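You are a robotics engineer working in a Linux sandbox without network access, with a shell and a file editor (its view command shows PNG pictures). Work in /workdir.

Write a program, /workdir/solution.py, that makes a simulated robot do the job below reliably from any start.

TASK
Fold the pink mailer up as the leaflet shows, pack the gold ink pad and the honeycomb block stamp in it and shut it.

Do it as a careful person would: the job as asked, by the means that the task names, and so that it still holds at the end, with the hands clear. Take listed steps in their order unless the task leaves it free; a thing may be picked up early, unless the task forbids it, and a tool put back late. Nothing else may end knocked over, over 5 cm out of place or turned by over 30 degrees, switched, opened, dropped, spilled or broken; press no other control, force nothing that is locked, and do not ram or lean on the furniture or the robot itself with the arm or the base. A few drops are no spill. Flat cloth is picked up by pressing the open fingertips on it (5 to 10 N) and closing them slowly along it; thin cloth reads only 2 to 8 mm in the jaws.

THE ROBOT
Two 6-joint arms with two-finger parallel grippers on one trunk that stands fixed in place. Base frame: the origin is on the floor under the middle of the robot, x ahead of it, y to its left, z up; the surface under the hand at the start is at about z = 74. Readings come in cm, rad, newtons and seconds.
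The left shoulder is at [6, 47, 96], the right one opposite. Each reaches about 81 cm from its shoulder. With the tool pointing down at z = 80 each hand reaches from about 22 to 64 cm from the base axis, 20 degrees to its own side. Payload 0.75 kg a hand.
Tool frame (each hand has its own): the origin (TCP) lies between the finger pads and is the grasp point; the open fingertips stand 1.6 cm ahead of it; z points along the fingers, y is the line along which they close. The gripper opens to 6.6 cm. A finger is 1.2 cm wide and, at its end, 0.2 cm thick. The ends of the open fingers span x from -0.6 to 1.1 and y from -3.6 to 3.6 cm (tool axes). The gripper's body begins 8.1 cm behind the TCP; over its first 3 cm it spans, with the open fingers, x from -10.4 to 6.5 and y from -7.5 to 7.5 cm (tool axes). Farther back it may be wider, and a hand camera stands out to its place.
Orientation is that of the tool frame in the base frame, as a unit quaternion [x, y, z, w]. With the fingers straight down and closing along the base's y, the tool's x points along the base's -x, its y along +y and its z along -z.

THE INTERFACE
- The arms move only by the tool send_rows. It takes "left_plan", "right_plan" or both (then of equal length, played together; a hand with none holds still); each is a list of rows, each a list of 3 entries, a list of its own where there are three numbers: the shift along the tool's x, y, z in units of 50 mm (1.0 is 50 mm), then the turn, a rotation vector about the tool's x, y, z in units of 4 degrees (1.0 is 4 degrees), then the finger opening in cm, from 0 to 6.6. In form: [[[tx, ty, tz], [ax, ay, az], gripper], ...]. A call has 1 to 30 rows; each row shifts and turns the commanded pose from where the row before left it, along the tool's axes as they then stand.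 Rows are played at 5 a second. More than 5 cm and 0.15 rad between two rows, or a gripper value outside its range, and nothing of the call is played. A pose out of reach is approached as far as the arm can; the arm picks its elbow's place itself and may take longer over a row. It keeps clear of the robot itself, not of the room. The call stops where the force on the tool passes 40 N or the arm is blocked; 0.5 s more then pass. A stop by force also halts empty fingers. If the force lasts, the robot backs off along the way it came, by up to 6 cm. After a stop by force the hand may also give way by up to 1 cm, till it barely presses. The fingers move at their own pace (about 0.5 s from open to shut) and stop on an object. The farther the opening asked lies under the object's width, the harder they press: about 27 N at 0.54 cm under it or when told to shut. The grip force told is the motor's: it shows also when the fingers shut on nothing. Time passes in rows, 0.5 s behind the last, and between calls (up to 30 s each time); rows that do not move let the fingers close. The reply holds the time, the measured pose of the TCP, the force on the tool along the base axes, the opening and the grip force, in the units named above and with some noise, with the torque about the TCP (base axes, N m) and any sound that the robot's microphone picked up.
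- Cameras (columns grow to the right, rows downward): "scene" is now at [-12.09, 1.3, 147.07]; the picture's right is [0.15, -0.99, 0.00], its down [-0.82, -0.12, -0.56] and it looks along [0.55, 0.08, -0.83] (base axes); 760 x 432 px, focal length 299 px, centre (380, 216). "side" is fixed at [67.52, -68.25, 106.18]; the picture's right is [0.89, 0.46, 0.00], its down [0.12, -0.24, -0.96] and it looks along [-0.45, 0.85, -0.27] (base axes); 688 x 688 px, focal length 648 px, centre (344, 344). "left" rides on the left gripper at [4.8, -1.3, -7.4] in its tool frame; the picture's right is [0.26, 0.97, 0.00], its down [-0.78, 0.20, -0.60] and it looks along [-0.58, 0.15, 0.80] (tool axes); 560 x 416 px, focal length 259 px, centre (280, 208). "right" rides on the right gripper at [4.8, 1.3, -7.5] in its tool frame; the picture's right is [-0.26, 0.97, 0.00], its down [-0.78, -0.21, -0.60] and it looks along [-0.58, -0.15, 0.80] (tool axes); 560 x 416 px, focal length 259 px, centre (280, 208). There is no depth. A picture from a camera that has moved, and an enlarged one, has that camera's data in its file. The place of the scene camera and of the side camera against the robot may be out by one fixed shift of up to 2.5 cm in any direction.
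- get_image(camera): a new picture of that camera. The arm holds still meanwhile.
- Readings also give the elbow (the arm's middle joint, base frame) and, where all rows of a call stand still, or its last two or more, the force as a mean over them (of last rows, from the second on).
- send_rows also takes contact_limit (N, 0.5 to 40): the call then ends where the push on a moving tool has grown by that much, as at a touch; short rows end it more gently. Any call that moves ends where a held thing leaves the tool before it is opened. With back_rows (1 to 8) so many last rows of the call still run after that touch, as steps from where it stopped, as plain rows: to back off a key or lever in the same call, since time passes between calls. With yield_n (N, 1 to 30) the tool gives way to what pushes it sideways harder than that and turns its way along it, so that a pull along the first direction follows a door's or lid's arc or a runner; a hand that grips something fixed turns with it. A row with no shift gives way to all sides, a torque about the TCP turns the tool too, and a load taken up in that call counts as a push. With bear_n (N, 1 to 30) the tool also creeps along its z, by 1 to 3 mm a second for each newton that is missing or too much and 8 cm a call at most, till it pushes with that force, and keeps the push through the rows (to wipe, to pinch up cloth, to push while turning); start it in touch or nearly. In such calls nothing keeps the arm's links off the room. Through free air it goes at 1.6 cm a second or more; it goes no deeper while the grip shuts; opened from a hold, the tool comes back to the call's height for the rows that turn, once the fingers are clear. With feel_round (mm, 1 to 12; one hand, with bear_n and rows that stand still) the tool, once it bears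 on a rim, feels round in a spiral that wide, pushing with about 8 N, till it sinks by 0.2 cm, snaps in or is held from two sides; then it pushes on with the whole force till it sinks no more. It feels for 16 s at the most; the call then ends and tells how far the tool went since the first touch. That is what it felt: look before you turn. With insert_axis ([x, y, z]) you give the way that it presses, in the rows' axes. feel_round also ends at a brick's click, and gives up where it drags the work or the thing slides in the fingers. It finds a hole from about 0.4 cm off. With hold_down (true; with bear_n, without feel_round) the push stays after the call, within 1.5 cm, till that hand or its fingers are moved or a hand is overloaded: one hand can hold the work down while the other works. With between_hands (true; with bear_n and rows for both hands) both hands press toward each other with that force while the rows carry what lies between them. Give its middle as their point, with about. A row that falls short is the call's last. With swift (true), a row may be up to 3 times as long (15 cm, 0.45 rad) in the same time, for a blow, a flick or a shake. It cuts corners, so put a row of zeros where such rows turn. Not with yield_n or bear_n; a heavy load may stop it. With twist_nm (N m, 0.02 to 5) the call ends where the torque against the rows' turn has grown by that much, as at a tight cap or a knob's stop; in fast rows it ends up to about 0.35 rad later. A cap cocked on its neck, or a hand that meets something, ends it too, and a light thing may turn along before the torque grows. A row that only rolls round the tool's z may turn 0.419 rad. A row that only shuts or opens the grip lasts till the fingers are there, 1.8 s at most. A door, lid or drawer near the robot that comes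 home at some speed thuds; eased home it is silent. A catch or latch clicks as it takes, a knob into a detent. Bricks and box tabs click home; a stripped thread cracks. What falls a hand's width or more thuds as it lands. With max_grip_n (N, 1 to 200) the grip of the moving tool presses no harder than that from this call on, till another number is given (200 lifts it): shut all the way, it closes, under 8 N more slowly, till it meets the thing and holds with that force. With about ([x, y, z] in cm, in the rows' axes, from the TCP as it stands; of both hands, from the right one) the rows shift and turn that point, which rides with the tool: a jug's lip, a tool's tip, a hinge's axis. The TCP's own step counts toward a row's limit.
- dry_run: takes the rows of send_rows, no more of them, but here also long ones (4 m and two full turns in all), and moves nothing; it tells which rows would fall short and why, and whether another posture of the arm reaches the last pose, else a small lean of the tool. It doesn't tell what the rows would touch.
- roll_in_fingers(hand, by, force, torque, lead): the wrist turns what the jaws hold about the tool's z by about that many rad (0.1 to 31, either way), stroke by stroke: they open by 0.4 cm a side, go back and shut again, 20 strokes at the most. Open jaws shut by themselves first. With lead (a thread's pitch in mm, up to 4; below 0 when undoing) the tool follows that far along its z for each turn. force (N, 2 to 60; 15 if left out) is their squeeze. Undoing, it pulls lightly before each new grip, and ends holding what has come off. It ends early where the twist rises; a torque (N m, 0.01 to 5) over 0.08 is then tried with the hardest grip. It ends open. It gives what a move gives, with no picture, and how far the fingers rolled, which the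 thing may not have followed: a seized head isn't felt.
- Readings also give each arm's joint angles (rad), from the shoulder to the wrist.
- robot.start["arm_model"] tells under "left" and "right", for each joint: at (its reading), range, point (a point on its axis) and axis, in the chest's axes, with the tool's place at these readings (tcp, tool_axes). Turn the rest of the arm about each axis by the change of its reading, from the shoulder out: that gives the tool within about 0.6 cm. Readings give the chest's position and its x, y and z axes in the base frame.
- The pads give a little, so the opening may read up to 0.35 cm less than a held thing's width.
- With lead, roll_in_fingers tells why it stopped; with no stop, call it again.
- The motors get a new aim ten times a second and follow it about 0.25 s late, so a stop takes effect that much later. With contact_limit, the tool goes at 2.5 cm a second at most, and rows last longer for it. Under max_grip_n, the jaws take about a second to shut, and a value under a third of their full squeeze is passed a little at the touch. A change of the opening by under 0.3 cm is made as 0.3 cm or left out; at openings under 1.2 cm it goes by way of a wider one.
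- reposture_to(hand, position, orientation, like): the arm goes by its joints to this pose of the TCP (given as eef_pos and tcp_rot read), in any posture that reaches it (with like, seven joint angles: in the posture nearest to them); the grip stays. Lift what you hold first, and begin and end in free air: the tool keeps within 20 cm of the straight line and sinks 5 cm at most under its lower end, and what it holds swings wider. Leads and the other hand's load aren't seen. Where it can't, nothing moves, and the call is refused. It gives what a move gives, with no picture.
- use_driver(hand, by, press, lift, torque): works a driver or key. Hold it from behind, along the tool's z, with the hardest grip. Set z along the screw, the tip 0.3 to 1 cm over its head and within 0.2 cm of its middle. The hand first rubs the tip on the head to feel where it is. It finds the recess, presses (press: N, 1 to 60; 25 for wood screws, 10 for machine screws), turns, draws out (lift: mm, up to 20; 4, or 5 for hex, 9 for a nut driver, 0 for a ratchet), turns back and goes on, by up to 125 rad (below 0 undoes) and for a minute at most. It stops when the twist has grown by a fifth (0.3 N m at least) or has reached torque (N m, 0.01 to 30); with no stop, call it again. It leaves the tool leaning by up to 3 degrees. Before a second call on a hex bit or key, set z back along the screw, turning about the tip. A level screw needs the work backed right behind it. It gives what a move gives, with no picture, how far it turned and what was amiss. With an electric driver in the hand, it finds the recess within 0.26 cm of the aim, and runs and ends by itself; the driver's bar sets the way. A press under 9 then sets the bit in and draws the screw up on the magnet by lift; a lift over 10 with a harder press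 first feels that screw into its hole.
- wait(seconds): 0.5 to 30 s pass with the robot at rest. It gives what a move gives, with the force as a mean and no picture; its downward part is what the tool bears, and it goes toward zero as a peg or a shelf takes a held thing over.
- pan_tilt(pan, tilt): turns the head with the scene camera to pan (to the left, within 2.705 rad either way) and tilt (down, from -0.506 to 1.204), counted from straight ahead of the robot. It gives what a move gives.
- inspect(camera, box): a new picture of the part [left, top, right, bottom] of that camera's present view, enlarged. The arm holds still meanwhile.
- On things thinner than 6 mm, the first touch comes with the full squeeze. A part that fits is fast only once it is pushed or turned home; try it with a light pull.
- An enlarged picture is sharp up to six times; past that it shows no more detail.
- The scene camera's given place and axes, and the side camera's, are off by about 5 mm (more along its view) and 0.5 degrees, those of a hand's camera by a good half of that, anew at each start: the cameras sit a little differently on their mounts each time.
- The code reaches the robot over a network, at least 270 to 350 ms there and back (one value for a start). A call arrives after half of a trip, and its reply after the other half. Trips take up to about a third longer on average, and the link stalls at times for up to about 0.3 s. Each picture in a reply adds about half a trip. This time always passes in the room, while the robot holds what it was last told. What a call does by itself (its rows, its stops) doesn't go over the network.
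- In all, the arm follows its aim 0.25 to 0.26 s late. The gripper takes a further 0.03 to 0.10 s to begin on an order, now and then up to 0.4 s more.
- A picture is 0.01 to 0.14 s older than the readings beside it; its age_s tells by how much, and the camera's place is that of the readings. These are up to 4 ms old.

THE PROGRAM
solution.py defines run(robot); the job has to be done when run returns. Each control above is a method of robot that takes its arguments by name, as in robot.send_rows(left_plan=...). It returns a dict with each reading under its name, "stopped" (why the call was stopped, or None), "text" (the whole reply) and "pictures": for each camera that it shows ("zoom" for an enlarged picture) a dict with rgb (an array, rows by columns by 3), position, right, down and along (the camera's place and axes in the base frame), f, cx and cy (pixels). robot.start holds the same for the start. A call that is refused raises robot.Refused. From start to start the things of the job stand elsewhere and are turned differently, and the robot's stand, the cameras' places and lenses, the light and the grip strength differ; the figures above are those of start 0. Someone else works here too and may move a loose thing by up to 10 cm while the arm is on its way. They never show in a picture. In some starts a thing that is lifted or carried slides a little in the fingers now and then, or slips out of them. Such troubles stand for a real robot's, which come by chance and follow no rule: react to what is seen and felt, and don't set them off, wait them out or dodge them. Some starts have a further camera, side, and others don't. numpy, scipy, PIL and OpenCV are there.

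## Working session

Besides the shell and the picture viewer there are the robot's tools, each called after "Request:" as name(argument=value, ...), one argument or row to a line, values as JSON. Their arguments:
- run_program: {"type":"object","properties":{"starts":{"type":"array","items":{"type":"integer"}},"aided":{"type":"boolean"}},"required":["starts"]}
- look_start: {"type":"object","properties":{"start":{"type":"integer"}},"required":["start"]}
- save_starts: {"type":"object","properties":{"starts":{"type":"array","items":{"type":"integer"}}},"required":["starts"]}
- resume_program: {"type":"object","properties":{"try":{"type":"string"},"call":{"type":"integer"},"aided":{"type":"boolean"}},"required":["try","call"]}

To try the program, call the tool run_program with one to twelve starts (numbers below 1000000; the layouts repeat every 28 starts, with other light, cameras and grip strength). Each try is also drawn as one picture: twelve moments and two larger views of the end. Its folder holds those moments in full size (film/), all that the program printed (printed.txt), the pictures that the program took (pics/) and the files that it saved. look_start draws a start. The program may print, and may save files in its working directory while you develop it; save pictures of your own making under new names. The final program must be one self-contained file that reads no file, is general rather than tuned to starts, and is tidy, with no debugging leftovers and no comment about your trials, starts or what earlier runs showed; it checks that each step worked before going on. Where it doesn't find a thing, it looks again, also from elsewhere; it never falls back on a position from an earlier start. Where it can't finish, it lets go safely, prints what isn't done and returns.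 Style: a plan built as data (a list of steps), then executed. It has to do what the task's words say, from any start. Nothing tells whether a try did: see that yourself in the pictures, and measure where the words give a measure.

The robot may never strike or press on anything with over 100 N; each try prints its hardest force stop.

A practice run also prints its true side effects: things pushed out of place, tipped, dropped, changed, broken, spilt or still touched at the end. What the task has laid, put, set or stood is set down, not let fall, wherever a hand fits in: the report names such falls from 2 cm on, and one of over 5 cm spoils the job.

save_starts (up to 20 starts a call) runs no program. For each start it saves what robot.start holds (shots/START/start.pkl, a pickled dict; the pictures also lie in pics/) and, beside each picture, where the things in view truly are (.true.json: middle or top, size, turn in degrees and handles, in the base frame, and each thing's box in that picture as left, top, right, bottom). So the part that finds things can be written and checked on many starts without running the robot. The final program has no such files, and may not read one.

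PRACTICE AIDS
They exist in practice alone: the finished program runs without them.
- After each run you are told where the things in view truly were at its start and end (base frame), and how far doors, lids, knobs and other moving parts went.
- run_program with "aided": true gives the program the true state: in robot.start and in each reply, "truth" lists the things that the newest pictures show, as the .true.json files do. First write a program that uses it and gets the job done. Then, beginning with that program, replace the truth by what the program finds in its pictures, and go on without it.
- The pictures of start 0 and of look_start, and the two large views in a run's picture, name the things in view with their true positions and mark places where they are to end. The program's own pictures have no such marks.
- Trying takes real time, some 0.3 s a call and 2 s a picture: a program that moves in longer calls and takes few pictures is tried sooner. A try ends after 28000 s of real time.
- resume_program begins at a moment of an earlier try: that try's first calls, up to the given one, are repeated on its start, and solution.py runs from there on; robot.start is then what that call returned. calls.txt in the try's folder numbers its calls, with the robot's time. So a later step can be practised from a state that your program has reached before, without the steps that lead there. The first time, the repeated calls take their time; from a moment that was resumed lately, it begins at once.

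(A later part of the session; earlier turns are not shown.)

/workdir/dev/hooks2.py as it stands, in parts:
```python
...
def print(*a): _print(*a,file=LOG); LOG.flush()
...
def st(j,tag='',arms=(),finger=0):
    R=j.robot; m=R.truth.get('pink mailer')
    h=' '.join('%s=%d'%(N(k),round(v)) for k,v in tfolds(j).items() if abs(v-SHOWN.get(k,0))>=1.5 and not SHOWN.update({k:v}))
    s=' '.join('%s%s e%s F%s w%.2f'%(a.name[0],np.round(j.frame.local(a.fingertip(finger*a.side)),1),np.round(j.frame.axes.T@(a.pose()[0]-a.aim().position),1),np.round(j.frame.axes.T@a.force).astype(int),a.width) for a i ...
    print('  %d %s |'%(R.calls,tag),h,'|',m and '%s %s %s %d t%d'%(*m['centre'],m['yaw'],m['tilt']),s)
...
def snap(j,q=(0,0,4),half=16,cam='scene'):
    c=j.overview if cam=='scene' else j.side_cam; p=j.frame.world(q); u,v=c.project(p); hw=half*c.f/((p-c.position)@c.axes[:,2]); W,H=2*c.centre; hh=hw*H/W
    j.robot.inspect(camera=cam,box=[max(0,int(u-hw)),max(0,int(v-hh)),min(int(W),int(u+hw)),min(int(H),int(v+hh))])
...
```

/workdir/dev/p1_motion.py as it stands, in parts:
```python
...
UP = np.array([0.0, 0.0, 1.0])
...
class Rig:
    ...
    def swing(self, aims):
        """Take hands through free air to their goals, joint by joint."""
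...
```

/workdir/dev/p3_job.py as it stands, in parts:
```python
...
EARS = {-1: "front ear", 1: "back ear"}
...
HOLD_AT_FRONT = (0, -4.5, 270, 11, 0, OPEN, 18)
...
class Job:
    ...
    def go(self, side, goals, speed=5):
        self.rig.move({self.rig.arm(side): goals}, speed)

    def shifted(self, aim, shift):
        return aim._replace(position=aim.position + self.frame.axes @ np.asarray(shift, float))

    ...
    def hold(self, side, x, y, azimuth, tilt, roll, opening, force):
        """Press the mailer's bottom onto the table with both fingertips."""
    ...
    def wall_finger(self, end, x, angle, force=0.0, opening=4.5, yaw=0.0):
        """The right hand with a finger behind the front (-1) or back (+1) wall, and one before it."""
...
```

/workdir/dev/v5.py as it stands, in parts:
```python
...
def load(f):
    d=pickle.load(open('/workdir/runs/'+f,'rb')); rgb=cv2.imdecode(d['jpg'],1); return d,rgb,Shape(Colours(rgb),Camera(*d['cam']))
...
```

View /workdir/runs/083_start11/film.png

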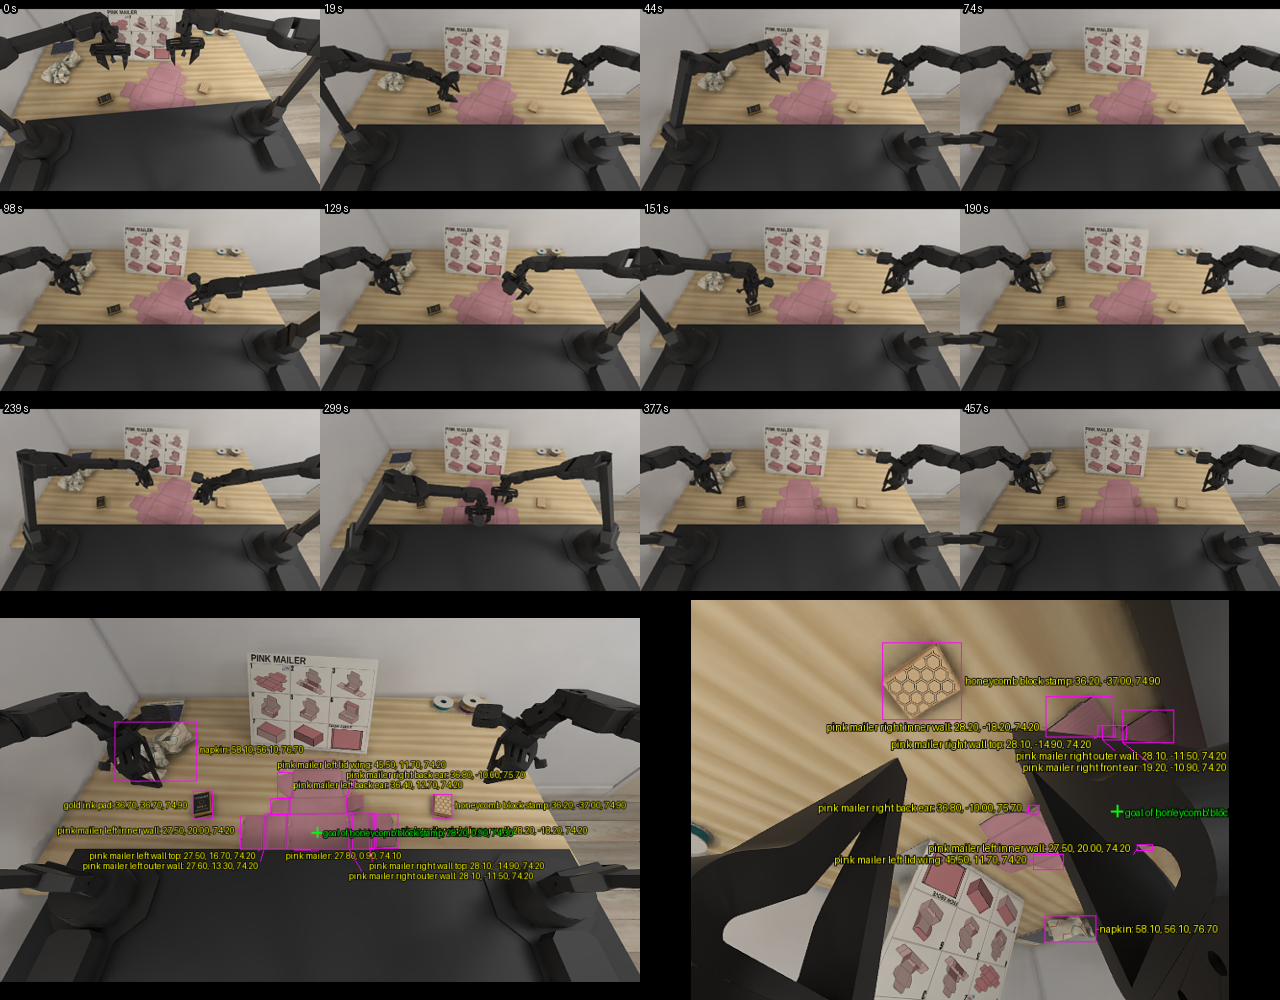

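```bash
cd /workdir/dev; cat p2b_shape.py; sed -n 1,60p p2_vision.py
```

```text
# ---------------------------------------------------------------- the folded mailer in a picture

PANELS = [None] + list(FLAPS)
GRID = 0.05                       # cell size of the map of the flat blank
GRID_CORNER = np.array([-25.0, -15.0])


def panel_tables():
    """A map of the flat blank with each panel's number, and points along the panels' rims."""
    numbers = np.full((1000, 1000), 255, np.uint8)
    rims = []
    for number, name in enumerate(PANELS):
        polygon = FLAPS[name][3] if name else BOTTOM
        if cv2.contourArea(np.float32(polygon), True) < 0:
            polygon = polygon[::-1]
        cv2.fillPoly(numbers, [np.int32(np.round((polygon - GRID_CORNER) / GRID))[:, ::-1]], number)
        points, outward = rim_points([polygon], 0.6)
        cut = np.ones(len(points), bool)
        for flap, (parent, point, direction, _) in FLAPS.items():
            if name in (flap, parent):
                cut &= np.abs((points - point) @ direction[::-1]) > 0.01
        rims.append((np.full(len(points), number), lifted(points, CARD / 2), lifted(outward, 0), cut))
    return (numbers, *map(np.concatenate, zip(*rims)))


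PANEL_MAP, EDGE_PANEL, EDGE_POINT, EDGE_OUTWARD, EDGE_CUT = panel_tables()

# The panels' rims that a camera should see: points of the outline against the room with the way out across it in
# the picture, and points of cut edges that show in front of other panels; all with weights.
Edges = namedtuple("Edges", "outline across outline_weight cuts cut_weight")


def visible_edges(camera, frame, folds, reach):
    """The edges of a mailer with these folds; `reach` is how many pixels to either side have to be clear."""
    axes, shifts = map(np.array, zip(*hinged(folds).values()))
    eye, view = frame.local(camera.position), frame.axes.T @ camera.axes
    eyes = np.einsum("pij,pi->pj", axes, eye - shifts).astype(np.float32)

    def depths(rays):
        """How far along each ray each panel is met (infinite where it is not)."""
        rays = np.float32(rays) @ np.float32(axes)
        far = (CARD / 2 - eyes[:, 2:]) / (rays[..., 2] + 1e-9)
        cells = np.clip((eyes[:, None, :2] + far[..., None] * rays[..., :2] - GRID_CORNER) / GRID, 0, 999).astype(int)
        return np.where(PANEL_MAP[cells[..., 0], cells[..., 1]] == np.arange(len(PANELS))[:, None], far, np.inf)

    turns = axes[EDGE_PANEL]
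    points = np.einsum("nij,nj->ni", turns, EDGE_POINT) + shifts[EDGE_PANEL]
    outward, normal = np.einsum("nij,nj->ni", turns, EDGE_OUTWARD), turns[:, :, 2]
    rays = points - eye
    distance = np.linalg.norm(rays, axis=1)
    rays /= distance[:, None]
    seen = depths(rays).min(0) > distance - 0.12
    points, outward, normal, rays, cut = (values[seen] for values in (points, outward, normal, rays, EDGE_CUT))
    across = np.cross(np.cross(normal, outward), rays)
    length = np.linalg.norm(across, axis=1)
    across *= (np.sign((across * outward).sum(1)) / (length + 1e-9))[:, None]
    step = across * max(reach / camera.f, 0.003)
    inner, outer = (np.isfinite(depths(rays + way * step)).any(0) for way in (-1, 1))
    surface = np.where(cut[:, None], -np.sign((normal * rays).sum(1))[:, None] * normal, across) * CARD / 2
    facing = -(outward * rays).sum(1)
    on_outline, dashed = inner & ~outer, cut & (facing > 0.3) & (points[:, 2] > 0.5)
    return Edges((points + surface)[on_outline], (across @ view[:, :2])[on_outline],
                 (length * np.where(cut, 1, 0.5))[on_outline], points[dashed], (length * np.minimum(1.5 * facing, 1))[dashed])


class Shape:
    """Fits the mailer's place and folds to a picture taken from about that distance."""

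    def __init__(self, colours, camera, distance=90.0):
        self.camera = camera
        self.scale = camera.f / distance / 10       # pixels to a millimetre at the mailer
        self.votes = np.float32(colours.pink) - (~colours.pink & (colours.light > 0.55 * colours.table_light))
        size = 2 * int(2.5 * self.scale) + 3
        green = np.log(colours.rgb[..., 1:].min(-1).astype(np.float32) + 20)
        lines = cv2.morphologyEx(green, cv2.MORPH_TOPHAT, cv2.getStructuringElement(cv2.MORPH_ELLIPSE, (size, size)))
        dashes = cv2.GaussianBlur(np.clip(lines * 4 - 0.4, 0, 1), (0, 0), 1.5 * self.scale)
        self.dashes = (np.minimum(5 * dashes, 2) - 1) * cv2.GaussianBlur(np.abs(self.votes), (0, 0), 3 * self.scale)
        self.blurred = {}

    def agreement(self, edges, frame, blur):
        """How well edges at a place agree with the picture, blurred by so many millimetres."""
        reach = blur * self.scale
        if blur not in self.blurred:
            self.blurred[blur] = cv2.GaussianBlur(self.votes, (0, 0), reach)
        pixels = self.camera.project(frame.world(edges.outline))
        inside, outside = (sample(self.blurred[blur], pixels + way * reach * edges.across) for way in (-1, 1))
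        total = np.minimum(inside, -outside) @ edges.outline_weight
        if blur < 4:
            total += 0.7 * sample(self.dashes, self.camera.project(frame.world(edges.cuts))) @ edges.cut_weight
        return total

    def score(self, frame, folds, blur):
        return self.agreement(visible_edges(self.camera, frame, folds, blur * self.scale), frame, blur)

    def place(self, frame, folds, blurs):
        """The best place near a given one."""
        for blur in blurs:
            edges = visible_edges(self.camera, frame, folds, blur * self.scale)
            simplex = frame + np.vstack([np.zeros(3), np.diag([0.1, 0.1, 0.4])]) * blur
            frame = Frame(*minimize(lambda place: -self.agreement(edges, Frame(*place), blur), frame, method="Nelder-Mead",
                                    options={"initial_simplex": simplex, "xatol": 0.02, "fatol": 0.1}).x)
        return frame

    def best(self, frame, folds, choices, blur, doubt=np.inf):
        """The best of several changes to the folds; with a doubt (degrees), large changes count against."""
        def merit(choice):
            return (self.score(frame, {**folds, **choice}, blur)
                    - sum((angle - folds[name]) ** 2 for name, angle in choice.items()) / doubt ** 2)

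        return {**folds, **max(choices, key=merit)}

    def search(self, frame, folds):
        """The best place on a coarse grid round a given one."""
        edges = visible_edges(self.camera, frame, folds, 10 * self.scale)
        places = [Frame(*place) for place in frame + np.mgrid[-10.5:11:1.5, -10.5:11:1.5, -24:25:6].reshape(3, -1).T]
        return max(places, key=lambda place: self.agreement(edges, place, 10))

    def refine(self, frame, folds, unknown, loose):
        frame = self.place(frame, folds, (10, 5))
        for blur in (3, 1.5):
            for name in unknown:
                folds = self.best(frame, folds, fold_choices(name, unknown), 3)
            for name in springy_flaps(folds):
                if name in loose or name in unknown:
                    changes = np.arange(-4, 5) * blur * fineness(name)
                    folds = self.best(frame, folds, [{name: folds[name] + change} for change in changes], blur, 6)
            frame = self.place(frame, folds, (blur,))
        edges = visible_edges(self.camera, frame, folds, 2 * self.scale)
        return frame, folds, self.agreement(edges, frame, 2) / (edges.outline_weight.sum() + 1)

    def fit(self, frame, folds, unknown, loose):
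        """The place, the folds and the quality of the fit. Unknown folds may have any angle, loose ones a near one."""
        near, elsewhere = self.refine(frame, folds, unknown, loose), self.search(frame, folds)
        if apart(elsewhere, near[0]) > 2.5:
            far = self.refine(elsewhere, folds, unknown, loose)
            if far[2] > near[2] + 0.05:
                return far
        return near


def fold_choices(name, unknown):
    """The angles that a flap may rest at, together with the flaps that hang on it."""
    if name[0] == "outer":
        return [bent_side(name[1], outer, bend) for outer in range(0, 71, 5)
                for bend in (0, 12, 25, 40, 55, 70, 90, 110)] + [{}]
    if name[0] in ("top", "inner"):
        return [{}]
    if name == "lid":
        return [{name: angle, "tuck": tuck} for angle in range(0, 91, 3) for tuck in (57, 68, 90)]
    if (f"{name} ear", 1) in unknown:
        return [{name: angle, (f"{name} ear", 1): ear} for angle in np.arange(0, 91, 4 * fineness(name)) for ear in (5, 22, 40)]
    return [{name: angle} for angle in np.arange(0, 115, 3 * fineness(name))]


def fineness(name):
    """How much finer than usual a fold's angle has to be sought, because a long flap hangs on it."""
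    return {"back": 0.4, "lid": 0.5}.get(name, 1.0)


def bent_side(side, outer, bend):
    """The folds of a side that is bent over: the first crease at its top gives before the second."""
    top = min(0.9 * bend, 88)
    return {("outer", side): outer, ("top", side): top, ("inner", side): bend - top}


def locked_side(side):
    return {("outer", side): 90, ("top", side): 81, ("inner", side): 99}


def is_locked(folds, side):
    return folds["inner", side] > 94


def springy_flaps(folds):
    """The flaps that have been folded and may since have moved a little."""
    def free(name):
        if isinstance(name, str):
            return True
        return name[0] == "wing" or name[0] != "inner" and not is_locked(folds, name[1])

    return [name for name in FLAPS if folds[name] > 5 and free(name)]


# ---------------------------------------------------------------- the mailer's shape
# Its frame: origin under the middle of the bottom panel, x toward the right side wall, y toward the lid.

CARD = 0.3
HALF_LENGTH, HALF_WIDTH, HEIGHT = 9.32, 5.9, 6.1      # between creases
EAR_X, EAR_END = 9.0, 14.4
TOP_X, INNER_X, SIDE_END = 15.43, 16.11, 21.97
WING_X, WING_END = 8.2, 13.35
LID_Y, TUCK_Y, TUCK_END = 12.0, 23.46, 28.75


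def mirrored(half):
    """A polygon from its right half."""
    return np.array(list(half) + [(-x, y) for x, y in half[::-1] if x], float)


FRONT_EDGE = [(0, -10.87), (0.54, -11.01), (0.94, -11.41), (1.08, -11.95), (EAR_X, -11.95)]
EAR_EDGE = [(EAR_X, 6.1), (14.1, 6.15), (EAR_END, 6.45), (EAR_END, 10.25), (12.0, 11.55), (EAR_X, 11.8)]
WING_EDGE = [(WING_X, 12.25), (9.35, 12.6), (10.75, 13.5), (12.15, 15.25), (WING_END, 17.3), (WING_END, 21.1),
             (WING_X, 22.9)]
TUCK_EDGE = [(7.75, TUCK_Y), (7.75, 27.0), (7.3, 28.2), (6.1, TUCK_END)]
SIDE_EDGE = [(15.42, 6.02), (15.42, 5.67), (16.1, 5.67), (SIDE_END, 5.38)]
OUTLINE = mirrored(FRONT_EDGE + [(x, -y) for x, y in EAR_EDGE[:0:-1]] + [(x, -y) for x, y in SIDE_EDGE]
                   + SIDE_EDGE[::-1] + EAR_EDGE[1:] + WING_EDGE + [(WING_X, TUCK_Y)] + TUCK_EDGE)
SLOTS = [np.array([(-0.22, -1.22), (-0.22, 1.22), (0.22, 1.22), (0.22, -1.22)]) + (x, y)
         for x in (-8.68, 8.68) for y in (-3.12, 3.12)]


def flap_table():
    """For each flap: its parent, a point of its crease, the crease's direction, and its outline when flat."""
    def band(half, near, far):
        return [(-half, near), (half, near), (half, far), (-half, far)]

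    table = {"back": (None, (0, HALF_WIDTH), (1, 0), band(EAR_X, HALF_WIDTH, LID_Y)),
             "front": (None, (0, -HALF_WIDTH), (-1, 0), mirrored(FRONT_EDGE + [(EAR_X, -HALF_WIDTH)])),
             "lid": ("back", (0, LID_Y), (1, 0), band(WING_X, LID_Y, TUCK_Y)),
             "tuck": ("lid", (0, TUCK_Y), (1, 0), mirrored(TUCK_EDGE))}
    for side in (-1, 1):
        for name, parent, x, outline in [
                ("back ear", "back", EAR_X, EAR_EDGE),
                ("front ear", "front", EAR_X, [(x, -y) for x, y in EAR_EDGE]),
                ("wing", "lid", WING_X, WING_EDGE),
                ("outer", None, HALF_LENGTH, [point[::-1] for point in band(6.02, HALF_LENGTH, TOP_X)]),
                ("top", ("outer", side), TOP_X, [point[::-1] for point in band(5.67, TOP_X, INNER_X)]),
                ("inner", ("top", side), INNER_X, [(INNER_X, -5.67), (SIDE_END, -5.38), (SIDE_END, 5.38),
                                                   (INNER_X, 5.67)])]:
            table[name, side] = (parent, (side * x, 0), (0, -side), np.array(outline) * (side, 1))
    return table


FLAPS = flap_table()
BOTTOM = np.array([(-1, -1), (1, -1), (1, 1), (-1, 1)]) * (HALF_LENGTH, HALF_WIDTH)


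def hinged(folds):
    """For each flap the turn and shift that take it from flat to its place, with creases folded by these degrees."""
    places = {None: (np.eye(3), np.zeros(3))}
    for name, (parent, point, direction, _) in FLAPS.items():
```

```bash
cd /workdir/dev; python3 - <<'P'
import json,glob
for s in (0,8,10,11,12,13):
    f=glob.glob(f'/workdir/shots/{s}/**/*scene*.true.json',recursive=True)
    T=json.load(open(f[0]))
    T=T if isinstance(T,list) else T.get('things',T)
    print(s,[ (t['name'],t.get('centre'),t.get('size'),t.get('yaw')) for t in T if 'leaf' in t['name'] or 'sheet' in t['name']], [t['name'] for t in T if 'pink' not in t['name']], len(glob.glob(f'/workdir/shots/{s}/**/*side*.png',recursive=True)))
P
cat build.sh; cat x17.py; cat > x18.py <<'E'

def experiment(j):
    end=1; ear=EARS[end],1
    j.hold(-1,*HOLD_AT_FRONT)
    j.rig.swing({j.rig.right: j.wall_finger(end, 17, 40)})
    j.go(1, [j.shifted(j.wall_finger(end, x, 0), 0.3 * UP) for x in (16.5, 11.5)], 7)
    j.go(1, [j.shifted(j.wall_finger(end, x, 0), z * UP) for x, z in ((11.5, 0.3), (10.2, 0), (8.2, 0))], 3)
    st(j,'in',[j.rig.right],-1); snap(j,(9,14,1),16)
    j.robot.get_image(camera='right')
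    for angle in np.linspace(10,102,9)[:5]:
        j.go(1,[j.wall_finger(end, 8.2, angle, 2.5 + 0.055 * angle)],4); st(j,'a%d'%angle,[j.rig.right],-1); snap(j,(9,14,1),16)
    j.robot.get_image(camera='right')
E
./build.sh x18.py 083_start11/st_248.pkl
```

```text
0 [] ['gold ink pad', 'honeycomb block stamp', 'napkin'] 1
8 [] ['gold ink pad', 'honeycomb block stamp'] 1
10 [] ['gold ink pad', 'honeycomb block stamp'] 1
11 [] ['gold ink pad', 'honeycomb block stamp'] 1
12 [] ['gold ink pad', 'honeycomb block stamp'] 1
13 [] ['gold ink pad', 'honeycomb block stamp'] 1
#!/bin/bash
# build.sh [extra.py|-] [RUNDIR/st_N.pkl]   (dev build)   |   build.sh final
cd /workdir/dev
P="p1_motion.py p2_vision.py p2b_shape.py p2c_items.py p3_job.py p4_plan.py"
if [ "$1" = final ]; then cat $P > ../solution.py; python3 -m py_compile ../solution.py; exit; fi
X=$1; [ "$X" = - ] && X=
cat $P hooks2.py $X > ../solution.py
if [ -n "$2" ]; then python3 -c "
import zlib,base64,pickle,sys
b=open('/workdir/runs/$2','rb').read(); print('STATE=%r'%base64.b64encode(zlib.compress(b)).decode()); d=pickle.loads(b); print('resume at call',d['calls'],d['step'],file=sys.stderr)" >> ../solution.py; else echo "STATE=None" >> ../solution.py; fi
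python3 -m py_compile ../solution.py
_mp=make_plan
def make_plan(j):
    j.lid=0.0
    p=_mp(j); return p[:-1]+[p[-5]._replace(name='again')]+p[-1:]
FROM='again'resume at call 248 lift the back wall
```

Request:
resume_program(
  try="083_start11",
  call=248,
  aided=true,
)

```text
start 11: the program ran to its end; ended at 370 s after 30 calls; force stops 1, the hardest at 40 N; side effects: parcel is still touched; parcel right back ear is still touched; picture: runs/084_start11/film.png
truly, at the start (base frame, cm): pink mailer middle [29.7, -2.7, 74.1], turned -114.0 degrees; gold ink pad middle [31.2, 27.6, 74.9], turned 21.0 degrees; pink mailer inside top [30.1, -2.9, 74.3], turned -114.0 degrees; honeycomb block stamp middle [33.3, -31.7, 74.9], turned 62.0 degrees; pink mailer right back ear middle [32.9, -16.9, 74.1], turned to 0.0 degrees (shut 90.0, open 0.0); pink mailer left wall top middle [36.2, 11.7, 74.1], turned to 0.0 degrees (shut 90.0, open 0.0); pink mailer left inner wall middle [37.6, 14.7, 74.1], turned to 0.0 degrees (shut 90.0, open 0.0); pink mailer left outer wall middle [34.8, 8.6, 74.1], turned to -0.0 degrees (shut 90.0, open 0.0); pink mailer left front ear middle [26.5, 11.5, 74.1], turned to -0.0 degrees (shut 90.0, open 0.0); pink mailer right outer wall middle [24.6, -14.0, 74.1], turned to -0.0 degrees (shut 90.0, open 0.0); pink mailer right wall top middle [23.2, -17.1, 74.1], turned to 0.0 degrees (shut 90.0, open 0.0); pink mailer back wall middle [37.9, -6.4, 74.1], turned to -0.0 degrees (shut 90.0, open 0.0); pink mailer right lid wing middle [41.6, -19.6, 74.1], turned to 0.0 degrees (shut 90.0, open 0.0); pink mailer right inner wall middle [21.8, -20.1, 74.1], turned to 0.0 degrees (shut 90.0, open 0.0);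 pink mailer left back ear middle [42.5, 4.2, 74.1], turned to 0.0 degrees (shut 90.0, open 0.0); pink mailer lid middle [45.8, -10.0, 74.1], turned to -0.0 degrees (shut 90.0, open 0.0)
truly, at the end (base frame, cm): pink mailer middle [27.8, 0.2, 74.1], turned -89.0 degrees; gold ink pad middle [36.7, 36.7, 74.9], turned -75.0 degrees; pink mailer inside top [28.2, 0.2, 74.3], turned -89.0 degrees; honeycomb block stamp middle [36.2, -37.0, 74.9], turned 76.0 degrees; pink mailer right back ear middle [36.8, -7.6, 76.6], turned to 110.6 degrees (shut 90.0, open 0.0); pink mailer front wall middle [18.9, 0.0, 74.2], turned to 1.0 degrees (shut 90.0, open 0.0); pink mailer right outer wall middle [28.1, -12.2, 74.2], turned to 0.4 degrees (shut 90.0, open 0.0); pink mailer back wall middle [36.8, 0.4, 74.2], turned to 0.2 degrees (shut 90.0, open 0.0); pink mailer right wall top middle [28.2, -15.6, 74.2], turned to -0.1 degrees (shut 90.0, open 0.0); pink mailer left front ear middle [18.8, 11.6, 74.2], turned to 0.2 degrees (shut 90.0, open 0.0); pink mailer right front ear middle [19.3, -11.6, 74.2], turned to 0.1 degrees (shut 90.0, open 0.0); pink mailer left outer wall middle [27.6, 12.6, 74.2], turned to 0.6 degrees (shut 90.0, open 0.0); pink mailer right lid wing middle [45.9, -9.8, 74.2], turned to 0.0 degrees (shut 90.0, open 0.0); pink mailer right inner wall middle [28.3, -18.9, 74.2], turned to -0.0 degrees (shut 90.0, open 0.0); pink mailer lid middle [45.6, 0.6, 74.2], turned to -0.3 degrees (shut 90.0, open 0.0); pink mailer left wall top middle [27.5, 16.0, 74.2], turned to -0.1 degrees (shut 90.0, open 0.0)
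truly, parts that move: pink mailer right back ear turns from 90 (shut) to 0 (open) degrees: 0 at the start, -0.1 to 110.6 on the way, 110.6 at the end; pink mailer left wall top turns from 90 (shut) to 0 (open) degrees: 0 at the start, -0.1 to 0 on the way, -0.1 at the end; pink mailer left inner wall turns from 90 (shut) to 0 (open) degrees: 0 at the start, 0 to 0 on the way, -0 at the end; pink mailer left outer wall turns from 90 (shut) to 0 (open) degrees: -0 at the start, -0 to 1.1 on the way, 0.6 at the end; pink mailer left front ear turns from 90 (shut) to 0 (open) degrees: -0 at the start, -0 to 0.2 on the way, 0.2 at the end; pink mailer right outer wall turns from 90 (shut) to 0 (open) degrees: -0 at the start, -0 to 0.9 on the way, 0.4 at the end; pink mailer right wall top turns from 90 (shut) to 0 (open) degrees: 0 at the start, -0.1 to 0 on the way, -0.1 at the end; pink mailer back wall turns from 90 (shut) to 0 (open) degrees: -0 at the start, -0 to 12.5 on the way, 0.2 at the end
ALL DONE | repeated: [] lid -0.3
```

```bash
cd /workdir/dev; ./s.sh 084_start11 0; ls ../runs/084_start11/pics | tail -20
```

```text
LOOK 251 q0.21 [27.2 0.5 -89.1] err [0 0 0.1]
253 hold | Rbe=35 | 27.8 0.3 74.1 -89 t0 l[-0.2 -5 0.4] e[-0.2 -0.5 0] F[-6 -2 28] w6.40
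LOOK 254 q0.24 [27.2 0.5 -89.2] err [0 0 0.1]
258 experiment | | 27.8 0.3 74.1 -89 t0 r[9.7 10.3 1.8] e[-0.2 0 -0.2] F[4 -5 4] w4.49
260 experiment | Rbe=47 | 27.8 0.3 74.1 -89 t0 r[7.3 11.3 1.7] e[0.7 1 0] F[12 -6 9] w4.49
260 in | | 27.8 0.3 74.1 -89 t0 r[8.9 11.3 0.2] e[0.7 1 0] F[12 -6 9] w4.49
264 experiment | Rbe=49 B=7 | 27.8 0.3 74.2 -89 t0 r[7.3 11.4 2.3] e[0.5 1.1 -0.5] F[-1 7 -7] w4.56
264 a10 | | 27.8 0.3 74.2 -89 t0 r[8.8 11.3 0.6] e[0.5 1.1 -0.5] F[-1 7 -7] w4.56
267 experiment | Rbe=54 B=9 F=2 | 27.8 0.3 74.3 -89 t2 r[7.4 10.8 3] e[0.5 0.9 -0.8] F[-1 9 -10] w4.56
267 a21 | | 27.8 0.3 74.3 -89 t2 r[8.8 10.8 1.2] e[0.5 0.9 -0.8] F[-1 9 -10] w4.56
270 experiment | B=12 F=3 | 27.8 0.2 74.5 -89 t3 r[7.4 9.8 3.7] e[0.6 0.9 -0.8] F[-2 11 -10] w4.56
270 a33 | | 27.8 0.2 74.5 -89 t3 r[8.8 10.4 1.9] e[0.6 0.9 -0.8] F[-2 11 -10] w4.56
273 experiment | Rbe=56 F=6 | 27.8 0.2 74.7 -89 t6 r[7.8 8.8 4] e[0.7 0.9 -0.9] F[-1 11 -10] w4.58
273 a44 | | 27.8 0.2 74.7 -89 t6 r[9 9.9 2.4] e[0.7 0.9 -0.9] F[-1 11 -10] w4.58
276 experiment | Rbe=110 B=0 F=1 | 27.8 0.2 74.1 -89 t0 r[6.8 6.1 4.9] e[-0.4 -0.6 -0.3] F[-4 6 -5] w4.49
276 a56 | | 27.8 0.2 74.1 -89 t0 r[7.7 7.7 3.6] e[-0.4 -0.6 -0.3] F[-4 6 -5] w4.49

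288_zoom.json
288_zoom.png
291_zoom.json
291_zoom.png
299_zoom.json
299_zoom.png
300_right.json
300_right.png
303_zoom.json
303_zoom.png
306_zoom.json
306_zoom.png
309_zoom.json
309_zoom.png
312_zoom.json
312_zoom.png
315_zoom.json
315_zoom.png
316_right.json
316_right.png
```

```bash
cd /workdir/dev; grep -h "^HOLD_AT_FRONT" ../runs/0[6-8]*_start*/solution.py p3_job.bak* | uniq -c; grep -l "^HOLD_AT_FRONT = (0, -4.5" ../runs/0[6-8]*_start*/solution.py | head -3; for r in 079_start8 080_start8 079_start1 079_start6 079_start9; do echo == $r; grep -A14 -m1 "STEP.*lift the back" ../runs/$r/dev.txt | grep -v pry | cut -c1-200 | head -8;  grep -m4 "lift_wall" ../runs/$r/dev.txt | cut -c1-200; done
```

```text
     30 HOLD_AT_FRONT = (0, -3.8, 270, 5, 0, OPEN, 18)
     10 HOLD_AT_FRONT = (0, -4.5, 270, 11, 0, OPEN, 18)
      2 HOLD_AT_FRONT = (0, -3.8, 270, 5, 0, OPEN, 18)
../runs/080_start8/solution.py
../runs/081_start7/solution.py
../runs/082_start6/solution.py
== 079_start8
STEP 179 lift the back wall
 LOOK. 182 q0.20 [ 27.1  -0.4 -88.5] err [-0.   0.1 -0.1]  
  183 hold |  | 27.0 -0.1 74.2 -89 t0 l[-0.  -3.7 12. ] e[-0.   0.1 -0. ] F[-11  -2  -1] w6.55
Could not lift the back wall: left hand would fall short: row 11 (row 11: the arm would meet the robot's body; short by 0.8 cm and 0.017 rad; no clear posture reaches the last pose from here; it does 
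  185 back_off |  | 27.0 -0.1 74.2 -89 t0 l[ 0.1 -2.7 20.5] e[ 0.   0.3 -0.4] F[-2  0 -4] w6.55
 LOOK 190 q0.29 [ 27.1  -0.4 -88.5] err [-0.   0.  -0.1] B=0 Rbe=0 
NOT DONE lift the back wall
STEP 190 lift the back wall
== 080_start8
== 079_start1
STEP 192 lift the back wall
 LOOK. 195 q0.21 [ 27.4   0.6 -90.6] err [ 0.  0. -0.]  
  197 hold |  | 27.7 0.7 74.1 -90 t0 l[-0.5 -3.9  0.4] e[-0.5 -0.1  0.1] F[-7 -3 31] w6.40
 LOOK. 198 q0.23 [ 27.4   0.6 -90.6] err [0. 0. 0.]  
 LOOK. 213 q0.22 [ 27.5   0.6 -89.3] err [ 0.  -0.   0.2] Rbe=3 MISFIT Rbe 3/11
  232 lift_wall | Rbe=28 | 27.8 0.7 74.1 -89 t0 r[ 9.7 10.2  2. ] e[-0.2 -0.1 -0. ] F[ 4 -5  4] w4.48
  234 lift_wall | Rbe=46 | 27.9 0.7 74.1 -89 t0 r[ 7.4 10.6  1.7] e[0.8 0.3 0. ] F[ 17 -13  13] w4.50
  236 lift_wall | Rbe=32 B=94 | 27.9 0.7 74.1 -89 t0 r[9.3 3.5 4.1] e[ 1.   0.7 -0.2] F[ 2 12 -2] w4.62
  238 lift_wall | Rbe=25 B=42 | 27.9 0.7 74.1 -89 t0 r[15.5  9.3  3.7] e[-0.1 -0.3 -0.3] F[-3  5 -5] w4.48
== 079_start6
STEP 190 lift the back wall
 LOOK. 193 q0.20 [ 27.3  -0.5 -88.8] err [-0.   0.  -0.2]  
  195 hold |  | 27.3 -0.5 74.1 -89 t0 l[-0.5 -4.3 -0. ] e[-0.5 -0.5 -0.4] F[-2 -2 23] w6.48
 LOOK. 196 q0.23 [ 27.3  -0.5 -88.8] err [-0.  -0.  -0.2]  
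 LOOK. 211 q0.23 [ 27.3  -0.4 -86.9] err [ 0.  -0.  -0.2] Rbe=10 
  230 lift_wall | Rbe=25 | 27.3 -0.4 74.1 -87 t0 r[10.  10.6  2. ] e[ 0.1  0.3 -0.1] F[ 4 -5  3] w4.50
  232 lift_wall | Rbe=45 | 27.3 -0.4 74.1 -87 t0 r[ 7.5 10.9  1.8] e[0.9 0.6 0. ] F[ 14 -10   9] w4.50
  234 lift_wall | Rbe=32 B=94 | 27.3 -0.4 74.1 -87 t0 r[9.3 3.4 4.2] e[ 1.   0.6 -0.1] F[ 4 11 -1] w4.56
  236 lift_wall | Rbe=22 B=41 | 27.3 -0.4 74.1 -87 t0 r[15.5  9.5  3.9] e[-0.1 -0.1 -0.1] F[-4  5 -5] w4.50
== 079_start9
STEP 212 lift the back wall
 LOOK. 215 q0.20 [ 27.    0.2 -91.5] err [ 0. -0.  0.]  
  217 hold |  | 26.9 -0.1 74.1 -92 t0 l[-0.3 -4.2  0.5] e[-0.3 -0.3  0.1] F[-2  0 23] w6.47
 LOOK. 218 q0.25 [ 27.    0.2 -91.5] err [ 0. -0. -0.]  
 LOOK. 233 q0.22 [ 27.    0.3 -90.2] err [0.  0.  0.2] Rbe=15 
  237 lift_wall | Rbe=27 | 26.9 -0.1 74.1 -90 t0 r[10.  10.2  2.1] e[ 0.1 -0.1  0.1] F[ 5 -4  3] w4.47
  239 lift_wall | Rbe=44 | 26.9 -0.1 74.1 -90 t0 r[ 7.4 10.6  1.6] e[ 0.8  0.3 -0.1] F[ 15 -10  10] w4.49
  241 lift_wall | Rbe=23 B=96 | 26.9 0.0 74.2 -90 t0 r[9.  3.4 4.1] e[ 0.7  0.7 -0.2] F[-1 12 -3] w4.62
  237 lift_wall | Rbe=27 | 26.9 -0.1 74.1 -90 t0 r[10.  10.2  2.1] e[ 0.1 -0.1  0.1] F[ 5 -4  3] w4.47
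  239 lift_wall | Rbe=44 | 26.9 -0.1 74.1 -90 t0 r[ 7.4 10.6  1.6] e[ 0.8  0.3 -0.1] F[ 15 -10  10] w4.49
  241 lift_wall | Rbe=23 B=96 | 26.9 0.0 74.2 -90 t0 r[9.  3.4 4.1] e[ 0.7  0.7 -0.2] F[-1 12 -3] w4.62
  243 lift_wall | Rbe=20 B=43 | 26.9 0.0 74.1 -90 t0 r[15.5  9.3  3.9] e[-0.1 -0.3 -0.1] F[-3  4 -5] w4.47
```

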